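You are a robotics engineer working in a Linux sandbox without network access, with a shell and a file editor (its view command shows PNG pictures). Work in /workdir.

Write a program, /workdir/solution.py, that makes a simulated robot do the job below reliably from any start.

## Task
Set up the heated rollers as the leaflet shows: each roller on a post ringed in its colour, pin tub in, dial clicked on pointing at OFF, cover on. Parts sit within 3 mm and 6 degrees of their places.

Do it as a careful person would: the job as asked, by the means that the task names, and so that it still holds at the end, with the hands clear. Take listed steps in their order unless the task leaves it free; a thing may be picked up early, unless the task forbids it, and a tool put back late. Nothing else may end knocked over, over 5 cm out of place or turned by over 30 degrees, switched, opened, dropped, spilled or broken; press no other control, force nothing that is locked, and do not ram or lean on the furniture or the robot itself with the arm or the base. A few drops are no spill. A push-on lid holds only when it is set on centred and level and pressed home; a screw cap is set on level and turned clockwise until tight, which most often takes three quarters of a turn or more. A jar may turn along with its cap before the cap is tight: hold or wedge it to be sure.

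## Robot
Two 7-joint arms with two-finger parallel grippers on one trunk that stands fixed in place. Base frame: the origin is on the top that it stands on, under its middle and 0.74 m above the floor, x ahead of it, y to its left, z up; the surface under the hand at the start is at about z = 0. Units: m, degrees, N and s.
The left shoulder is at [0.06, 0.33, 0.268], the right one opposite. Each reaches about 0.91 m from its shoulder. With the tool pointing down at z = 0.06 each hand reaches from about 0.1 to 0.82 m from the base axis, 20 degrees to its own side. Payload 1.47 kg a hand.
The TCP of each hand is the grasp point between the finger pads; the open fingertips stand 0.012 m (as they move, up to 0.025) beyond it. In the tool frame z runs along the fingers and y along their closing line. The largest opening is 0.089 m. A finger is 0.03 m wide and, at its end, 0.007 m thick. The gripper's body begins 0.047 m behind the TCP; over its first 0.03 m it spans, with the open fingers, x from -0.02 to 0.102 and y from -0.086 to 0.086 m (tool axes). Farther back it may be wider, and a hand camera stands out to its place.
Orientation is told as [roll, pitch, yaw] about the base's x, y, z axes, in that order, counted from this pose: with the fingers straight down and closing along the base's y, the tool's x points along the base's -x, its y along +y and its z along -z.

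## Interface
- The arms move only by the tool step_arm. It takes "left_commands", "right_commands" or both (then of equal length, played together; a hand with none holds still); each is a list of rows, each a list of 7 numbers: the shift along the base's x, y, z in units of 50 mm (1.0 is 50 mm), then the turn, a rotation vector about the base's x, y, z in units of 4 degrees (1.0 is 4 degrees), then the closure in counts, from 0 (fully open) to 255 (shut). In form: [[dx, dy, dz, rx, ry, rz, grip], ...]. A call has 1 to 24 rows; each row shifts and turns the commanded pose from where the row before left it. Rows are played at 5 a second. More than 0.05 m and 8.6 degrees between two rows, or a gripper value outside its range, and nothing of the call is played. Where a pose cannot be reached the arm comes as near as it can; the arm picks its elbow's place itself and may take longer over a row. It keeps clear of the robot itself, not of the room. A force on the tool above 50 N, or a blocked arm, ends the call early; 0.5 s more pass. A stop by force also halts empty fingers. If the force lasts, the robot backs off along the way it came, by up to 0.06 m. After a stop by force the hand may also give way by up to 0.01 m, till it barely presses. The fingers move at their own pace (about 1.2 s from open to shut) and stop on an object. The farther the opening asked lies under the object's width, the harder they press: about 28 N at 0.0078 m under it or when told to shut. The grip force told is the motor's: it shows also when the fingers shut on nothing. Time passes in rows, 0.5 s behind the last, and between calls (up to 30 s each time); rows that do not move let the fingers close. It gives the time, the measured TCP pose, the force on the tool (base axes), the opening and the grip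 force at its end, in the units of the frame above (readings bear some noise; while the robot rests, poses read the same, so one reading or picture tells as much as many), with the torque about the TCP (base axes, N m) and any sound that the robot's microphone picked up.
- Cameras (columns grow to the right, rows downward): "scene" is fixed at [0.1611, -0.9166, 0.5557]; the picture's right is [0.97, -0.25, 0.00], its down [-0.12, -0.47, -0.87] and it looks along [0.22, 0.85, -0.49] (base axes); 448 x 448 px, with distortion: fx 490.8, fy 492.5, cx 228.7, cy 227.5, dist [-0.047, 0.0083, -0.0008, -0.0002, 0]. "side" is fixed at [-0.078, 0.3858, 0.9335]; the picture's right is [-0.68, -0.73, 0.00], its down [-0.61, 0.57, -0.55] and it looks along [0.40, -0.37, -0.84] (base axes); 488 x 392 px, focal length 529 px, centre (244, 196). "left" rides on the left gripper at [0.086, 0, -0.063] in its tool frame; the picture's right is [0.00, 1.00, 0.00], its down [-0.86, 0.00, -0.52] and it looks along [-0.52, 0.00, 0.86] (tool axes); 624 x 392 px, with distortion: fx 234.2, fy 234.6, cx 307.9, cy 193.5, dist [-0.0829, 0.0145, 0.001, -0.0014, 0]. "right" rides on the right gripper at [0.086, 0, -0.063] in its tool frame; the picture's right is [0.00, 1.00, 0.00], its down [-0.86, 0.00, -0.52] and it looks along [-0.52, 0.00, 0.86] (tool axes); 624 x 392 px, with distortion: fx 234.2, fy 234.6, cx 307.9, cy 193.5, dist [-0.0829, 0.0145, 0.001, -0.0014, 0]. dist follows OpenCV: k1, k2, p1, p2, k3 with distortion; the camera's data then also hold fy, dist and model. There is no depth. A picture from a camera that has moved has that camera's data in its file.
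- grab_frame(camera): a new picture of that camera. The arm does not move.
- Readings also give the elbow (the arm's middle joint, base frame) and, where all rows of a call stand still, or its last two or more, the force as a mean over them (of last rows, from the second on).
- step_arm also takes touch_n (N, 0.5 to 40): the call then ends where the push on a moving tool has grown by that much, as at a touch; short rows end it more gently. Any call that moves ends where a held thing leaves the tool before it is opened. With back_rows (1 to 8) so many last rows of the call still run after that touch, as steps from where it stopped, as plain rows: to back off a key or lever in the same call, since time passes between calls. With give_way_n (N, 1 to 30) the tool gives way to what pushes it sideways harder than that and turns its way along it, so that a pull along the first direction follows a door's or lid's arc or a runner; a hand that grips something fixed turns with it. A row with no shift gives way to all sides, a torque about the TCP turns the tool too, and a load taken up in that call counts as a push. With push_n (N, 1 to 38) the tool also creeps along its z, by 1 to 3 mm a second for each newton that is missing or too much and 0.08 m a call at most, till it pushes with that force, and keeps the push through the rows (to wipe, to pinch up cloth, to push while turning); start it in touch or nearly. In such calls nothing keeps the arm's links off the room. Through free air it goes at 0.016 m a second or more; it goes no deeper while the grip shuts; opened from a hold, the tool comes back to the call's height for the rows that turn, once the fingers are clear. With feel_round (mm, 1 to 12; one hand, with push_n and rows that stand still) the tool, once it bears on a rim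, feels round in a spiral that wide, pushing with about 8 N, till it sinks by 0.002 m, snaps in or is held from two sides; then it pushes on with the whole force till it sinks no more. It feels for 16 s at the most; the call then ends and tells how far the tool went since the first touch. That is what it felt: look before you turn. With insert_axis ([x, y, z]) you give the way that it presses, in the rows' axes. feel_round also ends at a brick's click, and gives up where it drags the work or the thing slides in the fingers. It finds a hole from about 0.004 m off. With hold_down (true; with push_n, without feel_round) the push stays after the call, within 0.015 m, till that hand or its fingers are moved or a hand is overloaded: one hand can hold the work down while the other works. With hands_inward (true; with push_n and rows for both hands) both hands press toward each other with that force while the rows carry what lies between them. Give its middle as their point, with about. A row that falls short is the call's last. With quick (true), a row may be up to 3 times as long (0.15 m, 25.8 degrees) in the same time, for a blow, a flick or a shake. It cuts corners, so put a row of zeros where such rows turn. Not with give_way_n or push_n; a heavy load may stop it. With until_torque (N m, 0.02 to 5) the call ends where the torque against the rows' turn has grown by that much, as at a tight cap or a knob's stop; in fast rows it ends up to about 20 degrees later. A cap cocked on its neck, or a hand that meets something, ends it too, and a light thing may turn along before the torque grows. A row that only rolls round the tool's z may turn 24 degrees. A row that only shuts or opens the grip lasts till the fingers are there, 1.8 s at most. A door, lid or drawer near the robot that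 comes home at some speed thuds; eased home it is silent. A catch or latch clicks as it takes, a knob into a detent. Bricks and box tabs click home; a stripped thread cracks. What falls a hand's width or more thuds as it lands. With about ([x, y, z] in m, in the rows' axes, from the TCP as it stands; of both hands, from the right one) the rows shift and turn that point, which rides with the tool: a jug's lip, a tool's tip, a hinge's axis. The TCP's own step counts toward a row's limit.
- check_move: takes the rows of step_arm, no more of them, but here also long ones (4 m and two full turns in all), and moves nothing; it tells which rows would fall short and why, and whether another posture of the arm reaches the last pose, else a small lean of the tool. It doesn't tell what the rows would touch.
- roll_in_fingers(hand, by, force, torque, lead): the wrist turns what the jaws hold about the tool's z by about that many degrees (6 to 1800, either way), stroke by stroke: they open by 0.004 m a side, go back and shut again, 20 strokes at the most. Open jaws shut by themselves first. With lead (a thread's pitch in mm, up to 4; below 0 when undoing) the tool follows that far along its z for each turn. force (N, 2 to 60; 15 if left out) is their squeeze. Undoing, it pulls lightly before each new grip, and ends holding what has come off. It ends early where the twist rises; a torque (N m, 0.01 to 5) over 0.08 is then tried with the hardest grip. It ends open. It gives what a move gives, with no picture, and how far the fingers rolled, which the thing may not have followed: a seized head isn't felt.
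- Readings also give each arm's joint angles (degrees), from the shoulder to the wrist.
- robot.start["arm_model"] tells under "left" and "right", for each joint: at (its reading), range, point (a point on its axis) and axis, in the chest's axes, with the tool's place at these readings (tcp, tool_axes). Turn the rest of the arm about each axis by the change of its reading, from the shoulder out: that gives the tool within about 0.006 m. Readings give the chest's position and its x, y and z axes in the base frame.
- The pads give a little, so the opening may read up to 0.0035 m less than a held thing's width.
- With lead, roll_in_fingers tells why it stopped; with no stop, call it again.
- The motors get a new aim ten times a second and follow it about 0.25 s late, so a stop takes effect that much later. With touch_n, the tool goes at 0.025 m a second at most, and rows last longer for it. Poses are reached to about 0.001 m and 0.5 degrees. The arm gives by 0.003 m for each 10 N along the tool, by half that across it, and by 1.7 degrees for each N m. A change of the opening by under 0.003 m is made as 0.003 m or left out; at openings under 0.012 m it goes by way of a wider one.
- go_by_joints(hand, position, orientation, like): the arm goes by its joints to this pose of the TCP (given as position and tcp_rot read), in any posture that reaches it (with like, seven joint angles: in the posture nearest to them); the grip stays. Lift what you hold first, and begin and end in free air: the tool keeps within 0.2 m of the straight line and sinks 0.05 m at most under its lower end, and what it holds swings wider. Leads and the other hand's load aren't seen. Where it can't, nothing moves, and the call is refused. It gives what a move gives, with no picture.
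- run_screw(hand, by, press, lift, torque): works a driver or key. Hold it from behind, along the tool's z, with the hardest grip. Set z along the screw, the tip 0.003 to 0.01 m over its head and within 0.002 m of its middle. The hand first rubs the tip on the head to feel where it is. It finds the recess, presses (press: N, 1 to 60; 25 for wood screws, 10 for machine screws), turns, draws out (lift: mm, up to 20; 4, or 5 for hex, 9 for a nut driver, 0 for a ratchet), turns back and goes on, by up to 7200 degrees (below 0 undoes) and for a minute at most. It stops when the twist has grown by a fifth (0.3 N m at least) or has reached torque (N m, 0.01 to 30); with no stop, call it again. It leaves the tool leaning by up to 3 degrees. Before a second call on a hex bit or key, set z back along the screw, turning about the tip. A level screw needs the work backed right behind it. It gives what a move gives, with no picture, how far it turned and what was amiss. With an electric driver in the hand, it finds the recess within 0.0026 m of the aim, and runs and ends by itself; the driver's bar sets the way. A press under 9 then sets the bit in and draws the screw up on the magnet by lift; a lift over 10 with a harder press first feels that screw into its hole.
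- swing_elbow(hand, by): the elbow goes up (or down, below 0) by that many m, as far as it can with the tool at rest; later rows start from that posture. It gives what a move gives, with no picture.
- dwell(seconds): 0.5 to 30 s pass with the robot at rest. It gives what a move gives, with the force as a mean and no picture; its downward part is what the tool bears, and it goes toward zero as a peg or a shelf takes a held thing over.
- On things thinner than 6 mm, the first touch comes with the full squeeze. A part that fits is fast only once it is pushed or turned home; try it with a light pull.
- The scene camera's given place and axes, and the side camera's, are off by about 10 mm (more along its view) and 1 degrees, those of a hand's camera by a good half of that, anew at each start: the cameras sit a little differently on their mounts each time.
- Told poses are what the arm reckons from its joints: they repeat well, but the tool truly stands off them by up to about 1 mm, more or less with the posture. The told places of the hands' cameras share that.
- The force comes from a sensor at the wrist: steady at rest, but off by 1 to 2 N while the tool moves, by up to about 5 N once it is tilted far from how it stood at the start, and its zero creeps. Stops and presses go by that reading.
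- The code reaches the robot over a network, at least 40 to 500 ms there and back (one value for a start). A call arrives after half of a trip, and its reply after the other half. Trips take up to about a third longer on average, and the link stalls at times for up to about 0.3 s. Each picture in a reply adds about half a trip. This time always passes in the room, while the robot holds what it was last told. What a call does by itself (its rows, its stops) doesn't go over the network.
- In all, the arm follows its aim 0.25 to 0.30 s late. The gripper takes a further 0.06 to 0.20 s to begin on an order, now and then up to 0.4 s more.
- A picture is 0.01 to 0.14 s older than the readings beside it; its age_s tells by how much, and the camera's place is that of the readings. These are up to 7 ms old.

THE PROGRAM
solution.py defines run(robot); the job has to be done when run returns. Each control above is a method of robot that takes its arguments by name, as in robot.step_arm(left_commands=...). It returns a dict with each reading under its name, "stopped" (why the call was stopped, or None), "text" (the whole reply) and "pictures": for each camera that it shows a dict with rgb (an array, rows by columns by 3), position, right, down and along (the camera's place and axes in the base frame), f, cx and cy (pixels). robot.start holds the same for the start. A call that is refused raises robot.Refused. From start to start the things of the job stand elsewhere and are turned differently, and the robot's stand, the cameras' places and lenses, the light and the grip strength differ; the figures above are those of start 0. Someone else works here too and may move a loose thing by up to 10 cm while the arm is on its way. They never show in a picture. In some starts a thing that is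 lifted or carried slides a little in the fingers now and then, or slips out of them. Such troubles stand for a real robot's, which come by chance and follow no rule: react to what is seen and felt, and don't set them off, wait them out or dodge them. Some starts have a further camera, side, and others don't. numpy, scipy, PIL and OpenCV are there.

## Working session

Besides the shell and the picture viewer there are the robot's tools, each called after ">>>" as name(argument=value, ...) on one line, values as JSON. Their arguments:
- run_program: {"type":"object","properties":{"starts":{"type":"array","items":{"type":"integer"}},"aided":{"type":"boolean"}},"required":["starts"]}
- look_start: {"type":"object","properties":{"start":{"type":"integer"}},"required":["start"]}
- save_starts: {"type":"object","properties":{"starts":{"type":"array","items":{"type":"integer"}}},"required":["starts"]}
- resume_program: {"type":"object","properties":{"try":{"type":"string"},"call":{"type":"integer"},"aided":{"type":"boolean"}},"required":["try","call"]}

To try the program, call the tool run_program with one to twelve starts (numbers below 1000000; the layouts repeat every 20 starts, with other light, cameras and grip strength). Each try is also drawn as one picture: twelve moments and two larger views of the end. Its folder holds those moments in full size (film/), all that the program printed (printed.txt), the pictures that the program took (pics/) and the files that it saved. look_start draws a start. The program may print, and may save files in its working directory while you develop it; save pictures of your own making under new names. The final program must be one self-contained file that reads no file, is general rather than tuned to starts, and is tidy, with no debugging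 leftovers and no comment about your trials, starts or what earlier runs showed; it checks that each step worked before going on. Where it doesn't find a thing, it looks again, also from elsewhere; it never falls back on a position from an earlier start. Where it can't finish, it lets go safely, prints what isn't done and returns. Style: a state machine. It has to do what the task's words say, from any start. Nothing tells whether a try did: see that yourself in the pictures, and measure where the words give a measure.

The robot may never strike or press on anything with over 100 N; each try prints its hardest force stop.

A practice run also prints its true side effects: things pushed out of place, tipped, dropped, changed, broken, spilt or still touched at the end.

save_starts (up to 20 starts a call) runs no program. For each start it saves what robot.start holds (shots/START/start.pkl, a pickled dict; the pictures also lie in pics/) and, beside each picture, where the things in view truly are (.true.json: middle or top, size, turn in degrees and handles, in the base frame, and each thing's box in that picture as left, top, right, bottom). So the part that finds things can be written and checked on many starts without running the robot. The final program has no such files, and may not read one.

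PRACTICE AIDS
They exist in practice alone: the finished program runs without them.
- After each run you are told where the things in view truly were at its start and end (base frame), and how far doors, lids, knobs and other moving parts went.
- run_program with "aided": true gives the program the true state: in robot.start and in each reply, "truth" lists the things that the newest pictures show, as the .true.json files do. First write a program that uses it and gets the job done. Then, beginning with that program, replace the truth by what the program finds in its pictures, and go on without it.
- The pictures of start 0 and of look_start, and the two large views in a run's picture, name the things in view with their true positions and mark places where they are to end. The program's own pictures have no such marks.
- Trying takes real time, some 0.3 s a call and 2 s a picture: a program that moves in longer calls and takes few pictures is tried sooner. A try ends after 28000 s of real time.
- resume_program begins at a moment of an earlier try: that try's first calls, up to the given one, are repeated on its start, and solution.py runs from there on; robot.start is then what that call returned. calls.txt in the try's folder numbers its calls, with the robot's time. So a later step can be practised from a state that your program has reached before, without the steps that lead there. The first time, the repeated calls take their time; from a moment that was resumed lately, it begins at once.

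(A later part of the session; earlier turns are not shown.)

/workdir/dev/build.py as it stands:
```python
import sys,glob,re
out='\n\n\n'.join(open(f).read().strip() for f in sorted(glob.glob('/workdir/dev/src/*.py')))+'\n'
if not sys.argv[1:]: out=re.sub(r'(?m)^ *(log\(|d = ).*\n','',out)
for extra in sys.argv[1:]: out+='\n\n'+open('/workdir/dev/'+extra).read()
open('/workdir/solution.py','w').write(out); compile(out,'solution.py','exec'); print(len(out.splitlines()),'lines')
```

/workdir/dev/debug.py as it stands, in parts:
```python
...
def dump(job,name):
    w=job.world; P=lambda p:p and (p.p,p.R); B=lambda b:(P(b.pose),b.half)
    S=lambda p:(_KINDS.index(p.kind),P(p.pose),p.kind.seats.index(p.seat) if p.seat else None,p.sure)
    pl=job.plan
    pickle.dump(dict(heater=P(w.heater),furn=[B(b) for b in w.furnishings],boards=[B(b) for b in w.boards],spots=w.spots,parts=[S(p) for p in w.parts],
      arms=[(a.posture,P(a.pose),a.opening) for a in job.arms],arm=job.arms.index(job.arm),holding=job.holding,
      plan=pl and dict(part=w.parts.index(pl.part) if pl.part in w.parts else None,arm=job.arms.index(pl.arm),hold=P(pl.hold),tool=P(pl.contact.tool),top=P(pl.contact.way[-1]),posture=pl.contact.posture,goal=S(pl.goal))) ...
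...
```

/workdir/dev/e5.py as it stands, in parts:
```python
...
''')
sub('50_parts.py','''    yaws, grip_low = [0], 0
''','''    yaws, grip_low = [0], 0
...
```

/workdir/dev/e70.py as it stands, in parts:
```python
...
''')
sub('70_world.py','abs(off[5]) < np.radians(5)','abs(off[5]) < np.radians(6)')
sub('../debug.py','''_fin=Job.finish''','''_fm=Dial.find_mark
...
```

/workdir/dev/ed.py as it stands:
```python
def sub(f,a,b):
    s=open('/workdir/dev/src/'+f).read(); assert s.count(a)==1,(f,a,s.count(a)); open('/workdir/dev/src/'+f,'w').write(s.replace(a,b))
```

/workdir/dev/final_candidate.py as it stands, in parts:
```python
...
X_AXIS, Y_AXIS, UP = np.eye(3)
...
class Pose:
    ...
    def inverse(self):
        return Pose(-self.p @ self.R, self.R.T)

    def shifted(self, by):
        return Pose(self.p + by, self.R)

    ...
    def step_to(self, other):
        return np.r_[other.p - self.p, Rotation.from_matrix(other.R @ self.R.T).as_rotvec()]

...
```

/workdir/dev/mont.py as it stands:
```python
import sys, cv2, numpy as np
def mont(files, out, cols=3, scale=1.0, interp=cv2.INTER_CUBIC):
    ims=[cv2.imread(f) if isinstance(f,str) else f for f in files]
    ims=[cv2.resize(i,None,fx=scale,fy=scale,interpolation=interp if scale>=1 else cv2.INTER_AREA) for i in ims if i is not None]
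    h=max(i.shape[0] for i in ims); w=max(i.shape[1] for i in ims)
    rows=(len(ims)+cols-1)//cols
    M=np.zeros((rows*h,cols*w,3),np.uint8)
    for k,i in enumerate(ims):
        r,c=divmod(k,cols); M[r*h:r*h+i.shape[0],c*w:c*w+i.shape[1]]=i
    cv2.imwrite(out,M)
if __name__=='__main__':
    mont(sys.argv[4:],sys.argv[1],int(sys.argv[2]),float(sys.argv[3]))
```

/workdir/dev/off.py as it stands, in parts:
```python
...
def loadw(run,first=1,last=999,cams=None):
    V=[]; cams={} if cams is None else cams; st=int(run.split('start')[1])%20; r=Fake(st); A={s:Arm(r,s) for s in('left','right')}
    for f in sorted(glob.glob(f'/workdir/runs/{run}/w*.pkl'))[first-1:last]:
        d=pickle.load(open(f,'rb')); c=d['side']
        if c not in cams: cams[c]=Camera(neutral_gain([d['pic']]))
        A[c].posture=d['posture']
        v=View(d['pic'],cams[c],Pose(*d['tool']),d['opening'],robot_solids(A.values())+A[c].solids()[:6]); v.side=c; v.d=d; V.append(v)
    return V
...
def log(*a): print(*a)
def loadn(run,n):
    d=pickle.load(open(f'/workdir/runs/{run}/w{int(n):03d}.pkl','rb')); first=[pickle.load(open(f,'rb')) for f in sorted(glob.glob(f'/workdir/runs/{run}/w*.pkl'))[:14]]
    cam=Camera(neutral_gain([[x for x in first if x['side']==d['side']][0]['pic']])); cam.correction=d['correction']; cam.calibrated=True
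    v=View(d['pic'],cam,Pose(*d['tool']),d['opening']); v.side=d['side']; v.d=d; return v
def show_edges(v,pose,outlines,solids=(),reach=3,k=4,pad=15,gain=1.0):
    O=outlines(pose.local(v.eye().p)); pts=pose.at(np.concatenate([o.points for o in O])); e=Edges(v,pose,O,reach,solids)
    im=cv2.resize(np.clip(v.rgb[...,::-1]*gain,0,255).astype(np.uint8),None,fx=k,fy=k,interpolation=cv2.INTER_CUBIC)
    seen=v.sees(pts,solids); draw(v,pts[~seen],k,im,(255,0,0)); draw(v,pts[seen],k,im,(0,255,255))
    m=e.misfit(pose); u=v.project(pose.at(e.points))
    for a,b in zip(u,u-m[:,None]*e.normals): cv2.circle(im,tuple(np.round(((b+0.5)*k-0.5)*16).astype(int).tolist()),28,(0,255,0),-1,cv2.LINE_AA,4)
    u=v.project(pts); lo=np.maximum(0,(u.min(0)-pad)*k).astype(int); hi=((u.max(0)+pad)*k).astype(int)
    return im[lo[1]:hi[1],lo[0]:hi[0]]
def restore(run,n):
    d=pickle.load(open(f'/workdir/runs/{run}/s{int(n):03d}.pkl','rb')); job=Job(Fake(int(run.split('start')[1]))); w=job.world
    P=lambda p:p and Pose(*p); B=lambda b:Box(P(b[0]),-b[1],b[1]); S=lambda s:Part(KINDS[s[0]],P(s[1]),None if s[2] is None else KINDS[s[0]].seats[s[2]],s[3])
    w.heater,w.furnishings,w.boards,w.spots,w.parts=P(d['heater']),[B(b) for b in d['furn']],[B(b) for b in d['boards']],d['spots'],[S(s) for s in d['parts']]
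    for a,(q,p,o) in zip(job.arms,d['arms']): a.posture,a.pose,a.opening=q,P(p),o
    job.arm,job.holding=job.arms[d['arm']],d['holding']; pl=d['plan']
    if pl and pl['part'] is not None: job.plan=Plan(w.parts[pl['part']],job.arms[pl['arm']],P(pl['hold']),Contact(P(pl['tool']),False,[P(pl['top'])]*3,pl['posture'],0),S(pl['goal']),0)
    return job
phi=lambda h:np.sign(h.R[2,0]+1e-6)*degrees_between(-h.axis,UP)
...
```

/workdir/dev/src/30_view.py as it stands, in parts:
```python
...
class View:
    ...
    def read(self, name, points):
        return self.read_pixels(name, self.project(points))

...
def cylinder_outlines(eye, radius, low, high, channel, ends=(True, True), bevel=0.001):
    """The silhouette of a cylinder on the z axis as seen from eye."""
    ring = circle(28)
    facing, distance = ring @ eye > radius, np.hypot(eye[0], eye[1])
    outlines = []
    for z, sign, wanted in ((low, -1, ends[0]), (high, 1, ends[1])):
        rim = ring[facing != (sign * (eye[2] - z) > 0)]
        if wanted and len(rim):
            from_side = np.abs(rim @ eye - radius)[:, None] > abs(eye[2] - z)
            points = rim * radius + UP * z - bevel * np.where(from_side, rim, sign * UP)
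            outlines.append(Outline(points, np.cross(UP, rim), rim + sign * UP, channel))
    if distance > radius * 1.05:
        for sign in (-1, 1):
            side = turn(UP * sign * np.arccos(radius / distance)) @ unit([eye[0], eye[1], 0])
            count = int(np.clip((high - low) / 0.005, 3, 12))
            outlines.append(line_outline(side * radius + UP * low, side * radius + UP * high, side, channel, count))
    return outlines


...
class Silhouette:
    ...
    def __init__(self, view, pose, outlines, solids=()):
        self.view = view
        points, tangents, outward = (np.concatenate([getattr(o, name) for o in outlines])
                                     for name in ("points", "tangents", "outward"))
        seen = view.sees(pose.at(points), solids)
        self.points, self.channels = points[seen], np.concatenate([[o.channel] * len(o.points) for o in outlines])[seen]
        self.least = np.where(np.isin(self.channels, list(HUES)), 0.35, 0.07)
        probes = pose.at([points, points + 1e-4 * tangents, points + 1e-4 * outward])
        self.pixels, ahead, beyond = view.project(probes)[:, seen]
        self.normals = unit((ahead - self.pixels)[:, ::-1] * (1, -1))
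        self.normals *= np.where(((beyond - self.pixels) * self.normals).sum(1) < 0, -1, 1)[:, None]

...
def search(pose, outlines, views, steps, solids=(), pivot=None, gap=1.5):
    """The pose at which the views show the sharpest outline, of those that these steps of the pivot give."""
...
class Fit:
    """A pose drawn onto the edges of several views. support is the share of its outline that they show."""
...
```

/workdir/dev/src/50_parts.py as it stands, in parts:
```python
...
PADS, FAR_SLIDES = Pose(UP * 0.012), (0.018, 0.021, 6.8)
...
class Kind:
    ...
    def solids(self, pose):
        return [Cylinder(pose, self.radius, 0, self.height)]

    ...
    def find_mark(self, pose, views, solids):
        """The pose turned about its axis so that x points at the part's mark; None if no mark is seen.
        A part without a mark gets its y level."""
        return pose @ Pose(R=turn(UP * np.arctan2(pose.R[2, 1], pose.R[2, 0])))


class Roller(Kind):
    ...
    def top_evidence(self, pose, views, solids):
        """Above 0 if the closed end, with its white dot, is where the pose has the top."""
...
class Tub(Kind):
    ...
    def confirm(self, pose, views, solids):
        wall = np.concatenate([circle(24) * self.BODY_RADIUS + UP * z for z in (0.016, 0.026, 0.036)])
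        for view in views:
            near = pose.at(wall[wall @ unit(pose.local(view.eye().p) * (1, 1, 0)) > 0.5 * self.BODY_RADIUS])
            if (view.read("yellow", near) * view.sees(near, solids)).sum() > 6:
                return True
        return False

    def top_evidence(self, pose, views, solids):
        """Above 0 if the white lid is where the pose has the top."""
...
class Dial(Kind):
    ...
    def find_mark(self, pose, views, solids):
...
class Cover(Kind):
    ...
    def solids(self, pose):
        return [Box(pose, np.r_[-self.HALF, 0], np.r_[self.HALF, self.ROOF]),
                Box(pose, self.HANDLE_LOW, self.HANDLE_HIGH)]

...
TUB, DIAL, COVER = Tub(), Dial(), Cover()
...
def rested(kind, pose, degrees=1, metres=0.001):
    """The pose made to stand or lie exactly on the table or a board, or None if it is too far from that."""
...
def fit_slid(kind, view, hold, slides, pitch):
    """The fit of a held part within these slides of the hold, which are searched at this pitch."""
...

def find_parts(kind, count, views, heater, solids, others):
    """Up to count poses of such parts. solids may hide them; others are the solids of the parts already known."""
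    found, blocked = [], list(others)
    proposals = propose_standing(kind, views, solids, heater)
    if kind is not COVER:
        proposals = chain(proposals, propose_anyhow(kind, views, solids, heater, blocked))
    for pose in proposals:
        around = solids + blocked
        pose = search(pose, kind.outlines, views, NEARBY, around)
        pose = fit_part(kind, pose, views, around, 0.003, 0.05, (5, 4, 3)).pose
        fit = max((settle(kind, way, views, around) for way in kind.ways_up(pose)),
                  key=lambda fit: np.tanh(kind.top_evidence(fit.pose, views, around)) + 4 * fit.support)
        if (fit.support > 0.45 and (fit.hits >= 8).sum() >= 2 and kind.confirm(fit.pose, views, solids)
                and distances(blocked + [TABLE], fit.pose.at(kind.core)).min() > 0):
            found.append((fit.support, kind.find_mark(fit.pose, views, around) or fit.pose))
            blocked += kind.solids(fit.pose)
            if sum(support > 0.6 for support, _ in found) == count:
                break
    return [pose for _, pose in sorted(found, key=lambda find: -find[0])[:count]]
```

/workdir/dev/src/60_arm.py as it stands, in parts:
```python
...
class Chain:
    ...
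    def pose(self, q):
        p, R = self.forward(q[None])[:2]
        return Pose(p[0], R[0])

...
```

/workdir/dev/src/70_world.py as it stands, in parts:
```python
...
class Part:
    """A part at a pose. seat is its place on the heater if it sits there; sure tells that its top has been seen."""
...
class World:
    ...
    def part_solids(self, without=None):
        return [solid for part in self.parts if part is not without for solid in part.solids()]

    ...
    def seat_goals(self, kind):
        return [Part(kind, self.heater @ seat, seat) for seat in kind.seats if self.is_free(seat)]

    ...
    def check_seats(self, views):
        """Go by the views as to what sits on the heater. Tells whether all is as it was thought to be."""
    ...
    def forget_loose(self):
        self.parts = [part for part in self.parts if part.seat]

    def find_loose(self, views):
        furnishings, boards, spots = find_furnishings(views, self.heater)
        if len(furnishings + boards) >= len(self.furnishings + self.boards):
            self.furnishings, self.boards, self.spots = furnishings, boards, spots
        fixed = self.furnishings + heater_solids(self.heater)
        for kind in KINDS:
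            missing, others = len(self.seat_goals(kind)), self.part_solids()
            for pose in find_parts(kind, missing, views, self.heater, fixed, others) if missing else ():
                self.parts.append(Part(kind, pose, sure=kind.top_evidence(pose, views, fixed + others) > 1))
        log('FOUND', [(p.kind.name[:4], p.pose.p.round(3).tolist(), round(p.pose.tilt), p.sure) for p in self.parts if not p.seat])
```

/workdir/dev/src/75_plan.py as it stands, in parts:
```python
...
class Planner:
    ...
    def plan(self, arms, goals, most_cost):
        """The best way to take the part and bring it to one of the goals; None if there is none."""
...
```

```bash
cd /workdir/dev; cp -r src src_bak8; python - <<'E'
from ed import sub
sub('30_view.py',"if wanted and len(rim):","if wanted:")
sub('30_view.py',"""        self.points, self.channels = points[seen], np.concatenate([[o.channel] * len(o.points) for o in outlines])[seen]
""","""        self.points = points[seen]
        self.channels = np.repeat([o.channel for o in outlines], [len(o.points) for o in outlines])[seen]
""")
sub('50_parts.py',"for z in (0.016, 0.026, 0.036)])","for z in (0.005, 0.010, 0.016, 0.026, 0.036)])")
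sub('50_parts.py',"""            found.append((fit.support, kind.find_mark(fit.pose, views, around) or fit.pose))
            blocked += kind.solids(fit.pose)
            if sum(support > 0.6 for support, _ in found) == count:
""","""            trust = fit.support - (0 if rested(kind, fit.pose) else 0.15)
            found.append((trust, kind.find_mark(fit.pose, views, around) or fit.pose))
            blocked += kind.solids(fit.pose)
            if sum(trust > 0.6 for trust, _ in found) == count:
""")
E
cat > t66.py <<'E'
from off import *
import off,traceback
off.log=lambda *a:None
run='027_start503'
for a,b in ((87,99),(100,112),(113,125),(126,138),(139,151),(152,164),(165,177),(178,190))[int(sys.argv[1])::2]:
    V=loadw(run,a,b)
    for v in V: v.camera.correction=v.d['correction']; v.camera.calibrated=True
    job=restore(run,103); w=job.world
    w.forget_loose()
    w.check_seats(V); w.find_loose(V)
    print(a,[(p.kind.name[:4], p.pose.p.round(3).tolist(), round(p.pose.tilt), bool(p.sure)) for p in w.parts if not p.seat],flush=True)
E
(OMP_NUM_THREADS=1 python t66.py 0 & OMP_NUM_THREADS=1 python t66.py 1; wait) 2>&1 | tail -30
```

```text
100 [('pin ', [0.256, -0.486, 0.008], 0, True), ('dial', [0.267, -0.56, 0.008], 0, True), ('cove', [0.399, -0.501, 0.008], 0, True)]
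87 [('pin ', [0.256, -0.487, 0.008], 0, True), ('dial', [0.268, -0.56, 0.008], 0, True), ('cove', [0.399, -0.501, 0.008], 0, True)]
113 [('pin ', [0.256, -0.487, 0.008], 0, True), ('dial', [0.267, -0.56, 0.008], 0, True), ('cove', [0.399, -0.501, 0.008], 0, True)]
126 [('pin ', [0.256, -0.486, 0.008], 0, True), ('dial', [0.267, -0.56, 0.008], 0, True), ('cove', [0.399, -0.501, 0.008], 0, True)]
152 [('pin ', [0.256, -0.486, 0.008], 0, True), ('dial', [0.268, -0.56, 0.008], 0, True), ('cove', [0.399, -0.501, 0.008], 0, True)]
139 [('pin ', [0.256, -0.486, 0.008], 0, True), ('dial', [0.535, -0.051, 0.054], 102, False), ('cove', [0.399, -0.501, 0.008], 0, True)]
165 [('pin ', [0.256, -0.487, 0.008], 0, True), ('dial', [0.267, -0.56, 0.008], 0, False), ('cove', [0.399, -0.501, 0.008], 0, True)]
178 [('pin ', [0.256, -0.486, 0.008], 0, True), ('dial', [0.534, -0.052, 0.054], 100, False), ('cove', [0.399, -0.501, 0.008], 0, True)]
```

```bash
cd /workdir/dev; grep -n 'LOOK 79' ../runs/027_start515/log.txt; awk '/LOOK 79 /{f=1} f{print} /LOOK 86 /{exit}' ../runs/027_start515/log.txt | grep -v check | cut -c1-260
```

```text
627:[718] LOOK 79 right look
[718] LOOK 79 right look
[718] heater [ 0.2997 -0.0706  0.    ] [-0.9983 -0.0579] 0.9887410440122825 [-0.0001 -0.0038  0.0192 -0.0027 -0.0043 -0.0008]
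[718] seated? pink roller sup 0.92 [35 37 28 36 37] True [0.1105 0.4829 0.665 ] [ -0.0024   0.     171.7021]
[718] seated? pink roller sup 0.93 [31 10 35 30 34] True [ 0.1019 -0.1435  0.6142] [   0.0047    0.0024 -131.9591]
[718] seated? pink roller sup 0.97 [ 0 11 35 36 35] True [-0.1486  0.4478  0.6436] [ -0.0058   0.002  134.5613]
[718] seated? purple roller sup 0.94 [36 36 36 37 36] True [-0.2136  0.3308  0.8497] [ -0.0105   0.0012 159.9237]
[718] seated? purple roller sup 0.89 [36 35 19 41 36] True [-0.3087  0.384   0.9129] [   0.0145    0.0055 -145.4402]
[718] seated? purple roller sup 0.99 [35 39 36 31 35] True [0.2387 0.2563 0.514 ] [-0.0021  0.0066 29.0186]
[718] seated? purple roller sup 0.99 [36 35  0 37 35] True [-0.8741 -0.3077  0.4425] [   0.0159    0.0077 -134.8625]
[718] seated? teal roller sup 0.98 [37 22 37 36 20] True [ 0.3112 -0.1816  0.6015] [  0.0019   0.009  -30.5065]
[718] seated? teal roller sup 0.93 [35 35 41 35 35] True [0.4448 0.1291 0.2683] [  0.0015   0.0046 -43.5652]
[718] seated? teal roller sup 0.93 [42  4 35 37 35] True [-0.1467 -0.333   0.6537] [  0.0016   0.0105 -23.8874]
[718] seated? teal roller sup 0.98 [36 19 35 36 34] True [-0.6984 -0.2042  0.5889] [   0.0058    0.0033 -128.1267]
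[718] seated? pin tub sup 0.83 [13 10 12  7 11] True [0.7718 0.5551 0.1527] [  0.0025   0.0044 113.6541]
[718] seated? dial sup 0.98 [34 34 34 34 27] True [ 0.1131 -0.1939 -0.0797] [0.0064 0.0014 1.7977]
[718] STATE choose s107
[718] PLAN cover [ 0.4523 -0.4131  0.0081] tilt 0 right phi 0 cost 0.3 seat  [-12. -15.  -0. 125.   0.  70.  -7.]
[718] STATE approach s108
[722]   step r 1  [0.2851, -0.09, 0.2428] [-7.4, 19.2, 139.5] F [0.4, -0.3, -0.3] w 0.0271   
[725]   go_b r 0  [0.4519, -0.4136, 0.2708] [0.1, -0.1, 175.1] F [0.4, -0.1, -0.2] w 0.0271 [-11, -15, 0, 125, 0, 70, -7]  {'like_off': 0.5}
[726]   step r 4  [0.4524, -0.4121, 0.1733] [0.0, 0.0, 175.1] F [0.4, -0.2, -0.2] w 0.0271   
[727] LOOK 80 right look
[727] refit sup 0.77 [60] [-1.4162 -0.107  -0.0929] [-0.0022 -0.0028  0.058 ] ev 9.0
[727] STATE grasp s109
[729]   step r 1  [0.4515, -0.4134, 0.1735] [0.0, 0.1, 175.1] F [0.3, -0.2, -0.1] w 0.0271   
[732]   step r 13 {'touch_n': 4} [0.4513, -0.4136, 0.1238] [0.0, 0.0, 175.1] F [0.2, -0.2, -0.2] w 0.0271   
[733]   step r 1  [0.4512, -0.4136, 0.124] [0.0, 0.0, 175.6] F [-0.8, 0.2, 0.5] w 0.018   
[733] STATE carry s110
[735]   step r 5  [0.4509, -0.4132, 0.1737] [0.0, 0.0, 175.6] F [0.2, -0.2, -3.5] w 0.018   
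[737]   step r 4  [0.4514, -0.4134, 0.2704] [0.0, 0.0, 175.6] F [0.4, -0.2, -3.5] w 0.018   
[738]   go_b r 0  [0.4517, -0.4136, 0.3501] [0.0, 0.0, 175.6] F [-0.1, -0.5, -3.4] w 0.018 [-11, -15, -1, 112, 0, 82, -7]  {'like_off': 0.2}
[740]   go_b r 0  [0.3436, -0.0689, 0.2709] [-0.1, 0.0, -176.7] F [0.5, -0.3, -3.6] w 0.018 [42, -18, 1, 128, 0, 70, 39]  {'like_off': 1.0}
[740] STATE align s111
[742]   step r 2  [0.3423, -0.0678, 0.2439] [-0.1, 0.0, -176.7] F [0.2, -0.5, -3.1] w 0.018   
[743] LOOK 81 right look
[743] hold [10] [22] [-0.1 -0.2  0.1] [ 0.  -0.1  0. ]
[743] TRUEHOLD cove before [-0.7  0.1  9.5] after [-0.7 -0.2  9.4] tilt true 0 before 0 after 0 SLIDE
[743] heater sup 0.71 [178] [0.5842 0.0125 0.1462] [-0.0026 -0.0155 -0.0032]
[746]   step r 5  [0.3427, -0.0669, 0.1741] [-0.1, 0.0, -176.7] F [0.4, 0.0, -3.5] w 0.018   
[746] LOOK 82 right look
[746] hold [14] [21] [ 0.1 -0.3  0.6] [ 0.  -0.4  0. ]
[746] TRUEHOLD cove before [-0.  -0.2  9.2] after [-0.5 -0.5  8.6] tilt true 0 before 0 after 1 SLIDE
[746] heater sup 0.49 [113] [-0.9486 -0.0985  0.1418] [ 0.0043 -0.0032 -0.0211]
[748]   step r 1  [0.3426, -0.067, 0.1716] [0.5, -0.5, -176.7] F [0.4, -0.2, -3.4] w 0.018   
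[748] STATE insert s112
[750]   step r 9 {'touch_n': 12} [0.3423, -0.0679, 0.1672] [0.1, 0.0, -176.8] F [-0.8, -0.6, -1.5] w 0.018  stopped in row 9 (right hand): the force on the tool changed by as much as was asked; the commanded pose now lies on the row's line, as far along as the
[750] height 0.00866130843389229
[767]   step r 3 {'push_n': 10, 'feel_round': 5, 'insert_axis': [0, 0, -1]} [0.3403, -0.069, 0.1664] [-0.2, -0.1, -176.9] F [-3.3, 2.3, 3.9] w 0.018   {'the right tool went since the first touch': [-0.0021, -0.0011, -0.0011]}
[767] height 0.007861308433892295
[768]   step r 3  [0.3406, -0.0713, 0.1697] [-0.6, -0.3, -176.7] F [0.1, 2.1, -4.5] w 0.018   
[768] STATE align s113
[769]   step r 1  [0.3428, -0.0681, 0.1756] [0.5, -0.4, -176.9] F [0.1, -0.4, -3.6] w 0.018   
[770] LOOK 83 right look
[770] hold [14] [21] [-0.1 -0.1  0.2] [ 0.  -0.2  0. ]
[770] TRUEHOLD cove before [-0.5 -1.   7.7] after [-0.6 -1.   7.4] tilt true 0 before 0 after 1 SLIDE
[770] heater sup 0.51 [115] [ 0.099  -0.1978  0.0495] [ 0.0012 -0.0037 -0.0217]
[772]   step r 1  [0.3425, -0.068, 0.1724] [0.0, -0.8, -176.9] F [0.2, -0.2, -3.4] w 0.018   
[772] STATE insert s114
[774]   step r 9 {'touch_n': 12} [0.3419, -0.0674, 0.1663] [0.0, -0.4, -176.9] F [-1.1, -1.1, -0.4] w 0.018  stopped in row 9 (right hand): the force on the tool changed by as much as was asked; the commanded pose now lies on the row's line, as far along as th
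[774] height 0.0075306345357553095
[790]   step r 3 {'push_n': 10, 'feel_round': 5, 'insert_axis': [0, 0, -1]} [0.3398, -0.0672, 0.1655] [0.0, -0.3, -176.7] F [1.3, -0.4, -1.9] w 0.018  stopped in row 3 (right hand): it sank and bears again, or is held from two sides; the commanded pose is now 
[790] height 0.006730634535755314
[792]   step r 3  [0.3397, -0.0665, 0.1748] [0.0, -0.3, -176.8] F [0.2, -0.3, -3.4] w 0.018   
[792] STATE align s115
[793]   step r 1  [0.3426, -0.0688, 0.1748] [0.0, -0.9, -176.7] F [0.1, -0.4, -3.5] w 0.018   
[794] LOOK 84 right look
[794] hold [16] [21] [-0.3  0.3  0.1] [ 0.  -0.1 -0. ]
[794] TRUEHOLD cove before [-0.5 -0.5  6.4] after [-0.3 -0.2  6.3] tilt true 0 before 0 after 0 SLIDE
[794] heater sup 0.53 [114] [-0.1149  0.187   0.0282] [ 0.0012 -0.0037  0.0071]
[795]   step r 1  [0.343, -0.0676, 0.172] [0.1, -0.9, -176.7] F [0.1, -0.5, -3.6] w 0.018   
[795] STATE insert s116
[797]   step r 9 {'touch_n': 12} [0.3421, -0.0677, 0.1657] [0.1, -0.4, -176.7] F [0.3, -0.4, -3.1] w 0.018  stopped in row 9 (right hand): the force on the tool changed by as much as was asked; the commanded pose now lies on the row's line, as far along as the
[797] height 0.006812457128885063
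[815]   step r 3 {'push_n': 10, 'feel_round': 5, 'insert_axis': [0, 0, -1]} [0.3406, -0.0694, 0.1646] [-0.1, 0.2, -177.0] F [0.8, -2.0, 6.7] w 0.018   {'the right tool went since the first touch': [-0.0018, -0.0016, -0.0009]}
[815] height 0.005712457128885073
[816]   step r 3  [0.3393, -0.0693, 0.1698] [-0.2, 0.5, -177.3] F [3.0, -0.5, -4.7] w 0.018   
[816] TROUBLE the cover does not go home
[816] STATE recover s117
[819]   step r 5  [0.3393, -0.0699, 0.2207] [-0.1, -0.1, -177.9] F [0.3, -0.5, -3.6] w 0.018   
[820]   step r 2  [0.3402, -0.0694, 0.2749] [-0.1, 0.3, -177.4] F [0.3, -0.5, -3.4] w 0.018   
[820] STATE put_back s118
[820] STATE carry s119
[821]   go_b r 0  [0.3404, -0.0696, 0.3551] [0.0, 0.3, -177.3] F [0.4, -0.3, -3.3] w 0.018 [35, -19, 7, 115, 2, 83, 38]  {'like_off': 0.5}
[823]   go_b r 0  [0.4516, -0.4131, 0.2717] [0.1, -0.7, 175.5] F [0.3, -0.3, -3.4] w 0.018 [-11, -14, 0, 124, 0, 70, -7]  {'like_off': 0.6}
[823] STATE set_aside s120
[825]   step r 4  [0.4522, -0.4125, 0.1756] [0.1, -0.7, 175.0] F [0.1, -0.4, -3.0] w 0.018   
[826] LOOK 85 right look
[826] hold [12] [19] [0.2 0.  0. ] [ 0. -0. -0.]
[826] TRUEHOLD cove before [ 0.  -0.7  5.3] after [-0.1 -0.7  5.3] tilt true 1 before 0 after 0 SLIDE
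[827]   step r 1  [0.4519, -0.4136, 0.1745] [0.1, -0.7, 175.0] F [0.3, -0.4, -3.3] w 0.018   
[830]   step r 14 {'touch_n': 3} [0.4522, -0.4134, 0.1315] [0.1, -0.7, 175.5] F [0.3, 0.0, -2.4] w 0.018  stopped in row 14 (right hand): the force on the tool changed by as much as was asked; the commanded pose now lies on the row's line, as far along as the 
[830] STATE release s121
[832]   step r 1  [0.4523, -0.4135, 0.1316] [0.1, -0.7, 175.5] F [0.4, -0.2, -0.3] w 0.0276   
[834]   step r 5  [0.4521, -0.4131, 0.1817] [0.1, -0.7, 175.5] F [0.4, -0.5, 0.0] w 0.0276   
[834] STATE survey s122
[835]   go_b r 0  [0.452, -0.4136, 0.2623] [0.1, -0.7, 175.5] F [0.3, -0.5, -0.2] w 0.0276 [-11, -14, -1, 126, 0, 69, -7]  {'like_off': 0.2}
[837]   go_b r 0  [0.3032, -0.0055, 0.3664] [-0.8, 26.0, 179.5] F [0.4, -0.5, 0.1] w 0.0276 [62, -25, 2, 124, -24, 70, 71]  {'like_off': 3.0}
[838] LOOK 86 right look
```

```bash
cd /workdir/dev; python - <<'E'
from ed import sub
sub('70_world.py',"""            missing, others = len(self.seat_goals(kind)), self.part_solids()
            for pose in find_parts(kind, missing, views, self.heater, fixed, others) if missing else ():
                self.parts.append(Part(kind, pose, sure=kind.top_evidence(pose, views, fixed + others) > 1))
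""","""            missing, taken = len(self.seat_goals(kind)), self.part_solids() + self.furnishings
            for pose in find_parts(kind, missing, views, self.heater, fixed, taken) if missing else ():
                self.parts.append(Part(kind, pose, sure=kind.top_evidence(pose, views, fixed + taken) > 1))
""")
sub('50_parts.py','''def find_parts(kind, count, views, heater, solids, others):
    """Up to count poses of such parts. solids may hide them; others are the solids of the parts already known."""
    found, blocked = [], list(others)
''','''def find_parts(kind, count, views, heater, solids, taken):
    """Up to count poses of such parts. solids may hide them; taken are solids within which none can lie."""
    found, blocked = [], list(taken)
''')
E
cat > t67.py <<'E'
from off import *
run='027_start515'
job=restore(run,111); hold=job.plan.hold; ims=[]
for n in (81,82):
    v=loadn(run,n); p=v.tool@hold.inverse()
    for dz in (0,0.0095):
        q=p.shifted(-UP*dz)
        f=Fit(q,COVER.held_outlines,[v],[8e-4, 0.001, 4e-4, 0.003, 0.008, 0.003],pivot=hold@PADS)
        print(n,dz,f.hits,f.expected)
        ims.append(show_edges(v,q,COVER.held_outlines,k=3,pad=50))
    f=fit_slid(COVER,v,hold,COVER.slides,0.001); print('slid',f.hits,f.expected,p.step_to(f.pose)*1000)
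mont(ims,'/tmp/m.png',2)
E
(OMP_NUM_THREADS=1 python t66.py 1 & OMP_NUM_THREADS=1 python t67.py; wait) 2>&1 | tail -30
```

```text
81 0 [10] [23]
81 0.0095 [16] [28]
slid [16] [25] [ 0.3801 -0.2324 -1.5759 -0.2931  0.0353 -0.2068]
82 0 [15] [26]
82 0.0095 [17] [29]
slid [15] [26] [-0.0768 -0.5542 -1.467  -0.1464  0.0019 -0.4183]
100 [('pin ', [0.256, -0.486, 0.008], 0, True), ('dial', [0.267, -0.56, 0.008], 0, True), ('cove', [0.399, -0.501, 0.008], 0, True)]
126 [('pin ', [0.256, -0.486, 0.008], 0, True), ('dial', [0.267, -0.56, 0.008], 0, True), ('cove', [0.399, -0.501, 0.008], 0, True)]
152 [('pin ', [0.256, -0.486, 0.008], 0, True), ('dial', [0.268, -0.56, 0.008], 0, True), ('cove', [0.399, -0.501, 0.008], 0, True)]
178 [('pin ', [0.256, -0.486, 0.008], 0, True), ('cove', [0.399, -0.501, 0.008], 0, True)]
```

View /tmp/m.png

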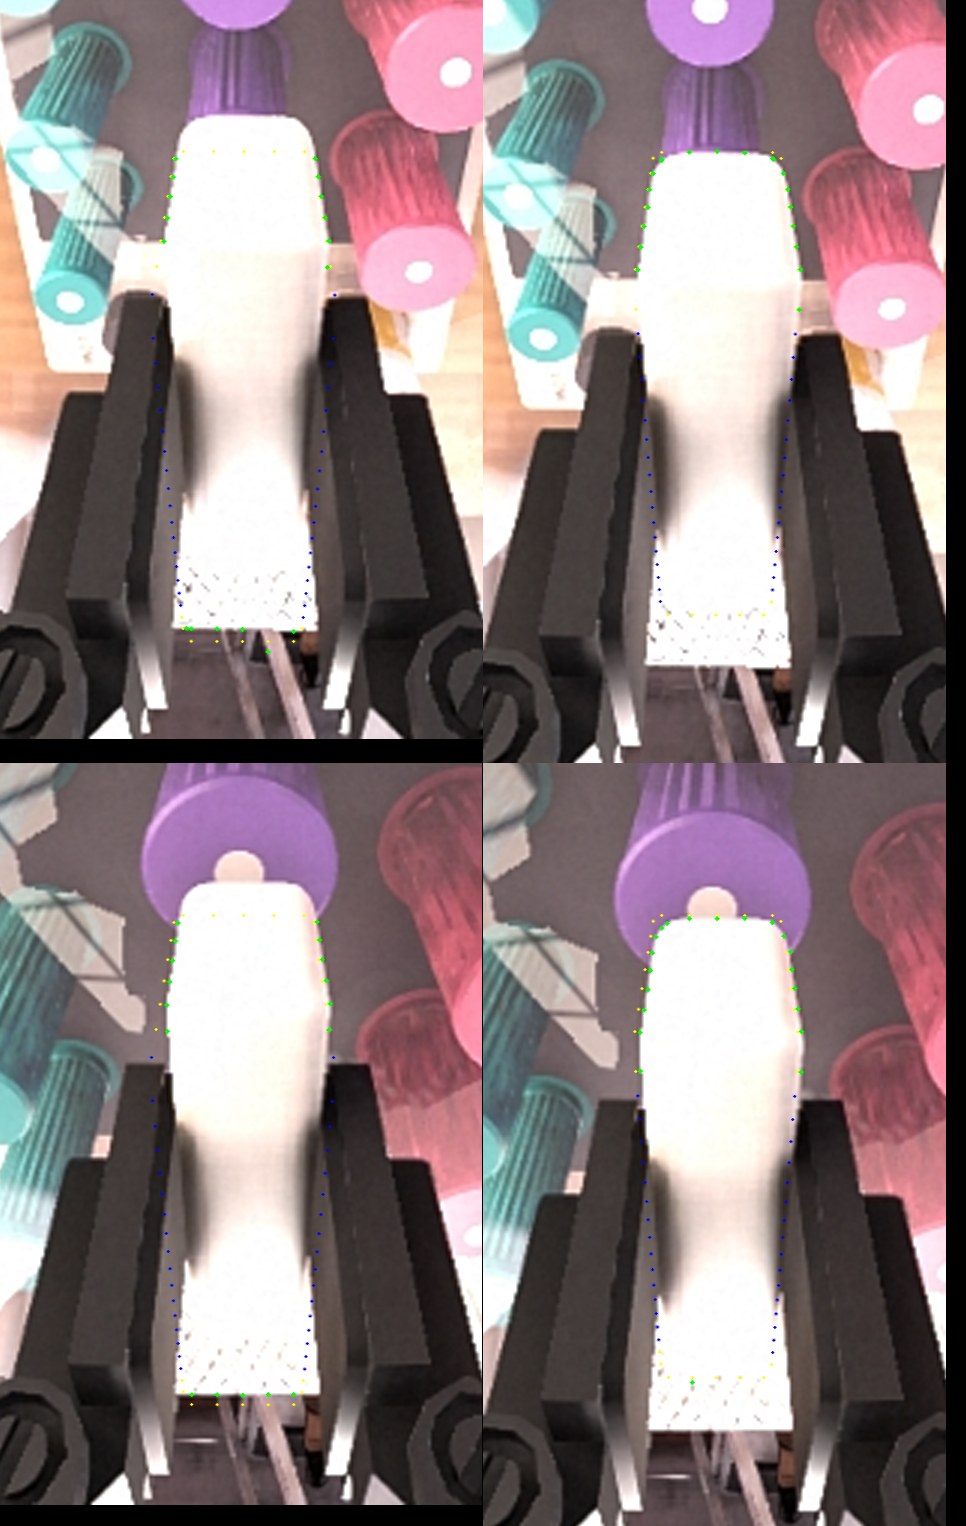

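```bash
cd /workdir/dev; cat > t68.py <<'E'
from off import *
import re
rows=[]
for d in sorted(glob.glob('/workdir/runs/02[3-7]_start*')):
    run=os.path.basename(d); L=open(d+'/log.txt').read().split('\n'); st=None; look=None; first=False
    for l in L:
        m=re.search(r'STATE (\w+) s(\d+)',l)
        if m: st=(m[1],int(m[2])); first=True
        m=re.search(r'LOOK (\d+)',l)
        if m: look=int(m[1])
        m=re.search(r'TRUEHOLD cove before \[(.*?)\] after \[(.*?)\]',l)
        if m and first:
            rows.append((run,st[1],look,np.array(m[1].split(),float))); first=False
pickle.dump(rows,open('coverholds.pkl','wb'))
print(len(rows)); print([(r[0],r[3].tolist()) for r in rows if np.abs(r[3]).max()>2.5])
ims=[]
for run,s,n,e in rows[::max(1,len(rows)//7)][:8]:
    job=restore(run,s); v=loadn(run,n); p=(v.tool@job.plan.hold.inverse()).shifted(v.tool.R@e/1000*(0,0,1))
    ims.append(show_edges(v,p,COVER.held_outlines,k=2,pad=40)); print(run,e,job.plan.hold.p,phi(job.plan.hold))
mont(ims,'/tmp/m.png',4)
E
OMP_NUM_THREADS=1 python t68.py
```

```text
41
[('025_start416', [0.1, 0.3, 5.9]), ('025_start418', [2.7, 0.6, 0.0]), ('027_start503', [0.6, -0.7, 3.4]), ('027_start504', [3.3, 0.3, 4.6]), ('027_start504', [2.6, 1.7, 3.8]), ('027_start510', [3.1, -0.4, 0.3]), ('027_start515', [-0.7, 0.1, 9.5]), ('027_start515', [-0.5, -1.0, 7.7]), ('027_start515', [-0.5, -0.5, 6.4]), ('027_start515', [0.0, -0.7, 5.3]), ('027_start525', [3.5, -0.3, 0.6])]
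023_start304 [ 1.2  0.  -0.4] [0.     0.     0.1155] 0.0
023_start319 [-0.2 -0.3 -0.9] [0.     0.     0.1155] 0.0
025_start405 [0.3 0.9 0. ] [ 0.0005 -0.      0.1162] 0.0
025_start416 [0.1 0.3 5.9] [-0.0007  0.      0.1161] 0.0
026_start409 [-0.2 -0.8 -0.3] [0.0009 0.     0.1148] 0.0
027_start504 [3.3 0.3 4.6] [ 0.0006 -0.      0.1158] 0.0
027_start512 [ 0.4 -0.3  0.6] [-0.      0.      0.1157] 0.0
027_start515 [-0.5 -0.5  6.4] [-0.0007 -0.0006  0.1168] -0.6557896355923706
```

View /tmp/m.png

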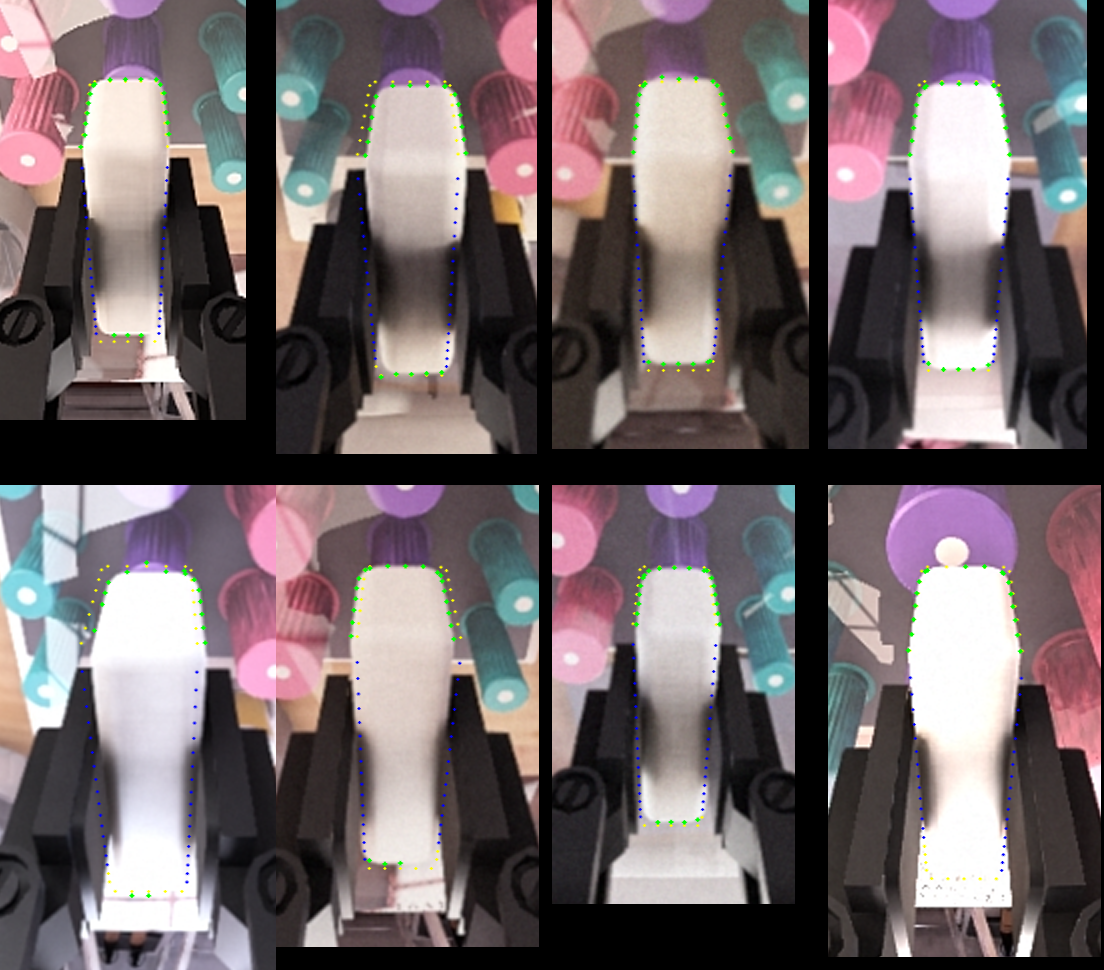

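```bash
cd /workdir/dev; (OMP_NUM_THREADS=1 python t57.py 0 '02[5-7]_start*' > o1.txt 2>&1 & OMP_NUM_THREADS=1 python t57.py 1 '02[5-7]_start*' > o2.txt 2>&1; wait); cat o1.txt o2.txt | cut -c1-250
```

```text
Still running in the background as job /tmp/bash_jobs.1000/68e0db38bc56 (pid 24086).
```

```bash
cd /workdir/dev; cat o1.txt o2.txt | cut -c1-250
```

```text
400 53s sup 0.96 6 2 157 ['purp [0.49 0.17 0.03] e1.6 tilt 50/48 unsure']
402 55s sup 0.96 6 2 163 ['teal [0.32 0.39 0.04] e1.4 tilt 11/11 unsure']
406 53s sup 0.96 6 2 190 ['teal [0.37 0.39 0.04] e1.2 tilt 16/16 unsure']
408 51s sup 0.96 6 2 142 []
415 46s sup 0.97 6 2 151 []
417 48s sup 0.95 6 2 161 []
314 50s sup 0.95 6 2 169 ['teal [0.29 0.39 0.04] e1.9 tilt 14/14 unsure']
409 51s sup 0.96 6 2 153 []
412 67s sup 0.93 6 2 178 []
503 46s sup 0.97 6 2 153 []
507 45s sup 0.96 6 2 166 ['purp [0.12 0.25 0.03] e0.6 tilt 0/0 unsure']
510 48s sup 0.95 6 2 158 []
513 40s sup 0.96 6 2 148 []
515 44s sup 0.96 6 2 169 []
519 53s sup 0.96 6 2 197 []
401 55s sup 0.95 6 2 206 []
405 79s sup 0.96 6 2 153 ['dial [ 0.21 -0.55  0.01] e2.8 tilt 22/26 unsure']
407 52s sup 0.96 6 2 173 ['purp [0.12 0.25 0.03] e0.9 tilt 0/0 unsure']
413 53s sup 0.97 6 2 152 []
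416 43s sup 0.96 6 2 176 []
418 49s sup 0.97 6 2 164 []
405 76s sup 0.96 6 2 150 ['dial [ 0.21 -0.55  0.01] e2.9 tilt 23/26 unsure']
411 49s sup 0.95 6 2 152 []
415 48s sup 0.96 6 2 149 []
504 44s sup 0.96 6 2 133 ['dial [ 0.24 -0.55  0.02] e3.5 tilt 0/0 ']
508 48s sup 0.95 6 2 144 []
512 44s sup 0.97 6 2 174 []
514 42s sup 0.96 6 2 162 []
518 50s sup 0.96 6 2 157 []
525 50s sup 0.96 6 2 138 []
```

```bash
cd /workdir/dev; python build.py; cd ..; wc -l solution.py; grep -n 'log(\|pickle\|truth\|open(' solution.py; python -m pyflakes solution.py 2>&1 | head; awk 'length>120' solution.py | wc -l; sed -n 1,130p solution.py
```

```text
2304 lines
2304 solution.py
337:            return -0.5 * np.log((value + 0.06) / 1.2)
python3.13: No module named pyflakes
0
"""Sets up the heated rollers: each roller on a post of its colour, pin tub in, dial clicked on at OFF, cover on.

The two hand cameras find the heater, the parts and the furnishings by fitting their outlines. For each part a
planner picks the arm and the hold; the part and the heater are then measured again from close by, and the part is
lowered home by touch and looked at. Job, at the end of the file, is the state machine:

    survey -> choose -> approach -> grasp -> carry -> align -> insert (-> point_dial -> click) -> release -> choose

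A part that can't go straight to its seat is first put down elsewhere (set_aside). Before and after the cover,
inspect checks the heater from all round. A step that fails leads by way of recover to a new survey.
"""

import warnings
from contextlib import suppress
from functools import lru_cache, partial
from itertools import chain, islice

import cv2
import numpy as np
from scipy.ndimage import binary_dilation
from scipy.spatial.transform import Rotation


# ---------------------------------------------------------------- geometry

X_AXIS, Y_AXIS, UP = np.eye(3)


def unit(v):
    v = np.asarray(v, float)
    return v / np.maximum(np.linalg.norm(v, axis=-1, keepdims=True), 1e-12)


def turn(rotvec):
    return Rotation.from_rotvec(rotvec).as_matrix()


def turn_between(a, b):
    """The shortest rotation that takes the unit vector a to b."""
    axis = np.cross(a, b)
    angle = np.arctan2(np.linalg.norm(axis), a @ b)
    if np.linalg.norm(axis) < 1e-9:
        axis = np.cross(a, np.eye(3)[np.argmin(np.abs(a))])
    return turn(unit(axis) * angle)


def degrees_between(a, b):
    return float(np.degrees(np.arccos(np.clip(unit(a) @ unit(b), -1, 1))))


def circle(count):
    angle = (np.arange(count) + 0.5) * 2 * np.pi / count
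    return np.c_[np.cos(angle), np.sin(angle), np.zeros(count)]


def grid(*axes):
    return np.stack(np.meshgrid(*axes, indexing="ij"), -1).reshape(-1, len(axes))


class Pose:
    """A place p and axes R (as columns)."""

    def __init__(self, p=(0, 0, 0), R=np.eye(3)):
        self.p = np.array(p, float)
        self.R = np.array(R, float)

    @staticmethod
    def flat(x, y, yaw, z=0.0):
        return Pose((x, y, z), turn(UP * yaw))

    def __matmul__(self, other):
        return Pose(self.at(other.p), self.R @ other.R)

    def at(self, points):
        return np.asarray(points) @ self.R.T + self.p

    def local(self, points):
        return (np.asarray(points) - self.p) @ self.R

    def inverse(self):
        return Pose(-self.p @ self.R, self.R.T)

    def shifted(self, by):
        return Pose(self.p + by, self.R)

    def nudged(self, step):
        """Shifted by step[:3] and turned about its own place by step[3:]."""
        return Pose(self.p + step[:3], turn(step[3:6]) @ self.R)

    def step_to(self, other):
        return np.r_[other.p - self.p, Rotation.from_matrix(other.R @ self.R.T).as_rotvec()]

    @property
    def axis(self):
        return self.R[:, 2]

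    @property
    def tilt(self):
        return degrees_between(self.axis, UP)


def outside_distance(excess):
    """Signed distance of a box-like solid from the excess over each of its half sizes."""
    return np.linalg.norm(np.maximum(excess, 0), axis=-1) + np.minimum(excess.max(-1), 0)


class Box:
    def __init__(self, frame, low, high):
        self.half = (np.array(high) - low) / 2
        self.pose = frame @ Pose((np.array(high) + low) / 2)
        self.radius = np.linalg.norm(self.half)

    def distance(self, points):
        return outside_distance(np.abs(self.pose.local(points)) - self.half)

    def corners(self):
        return self.pose.at(grid(*[(-h, h) for h in self.half]))

    def skin(self, spacing):
        counts = np.ceil(2 * self.half / spacing).astype(int) + 1
        points = grid(*[np.linspace(-h, h, n) for h, n in zip(self.half, counts)])
        return self.pose.at(points[(np.abs(points) > self.half - 1e-9).any(1)])


class Cylinder:
    """Stands along its frame's z axis, from low to high."""

    def __init__(self, frame, radius, low, high):
        self.half = np.array([radius, (high - low) / 2])
        self.pose = frame @ Pose(UP * (high + low) / 2)
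```

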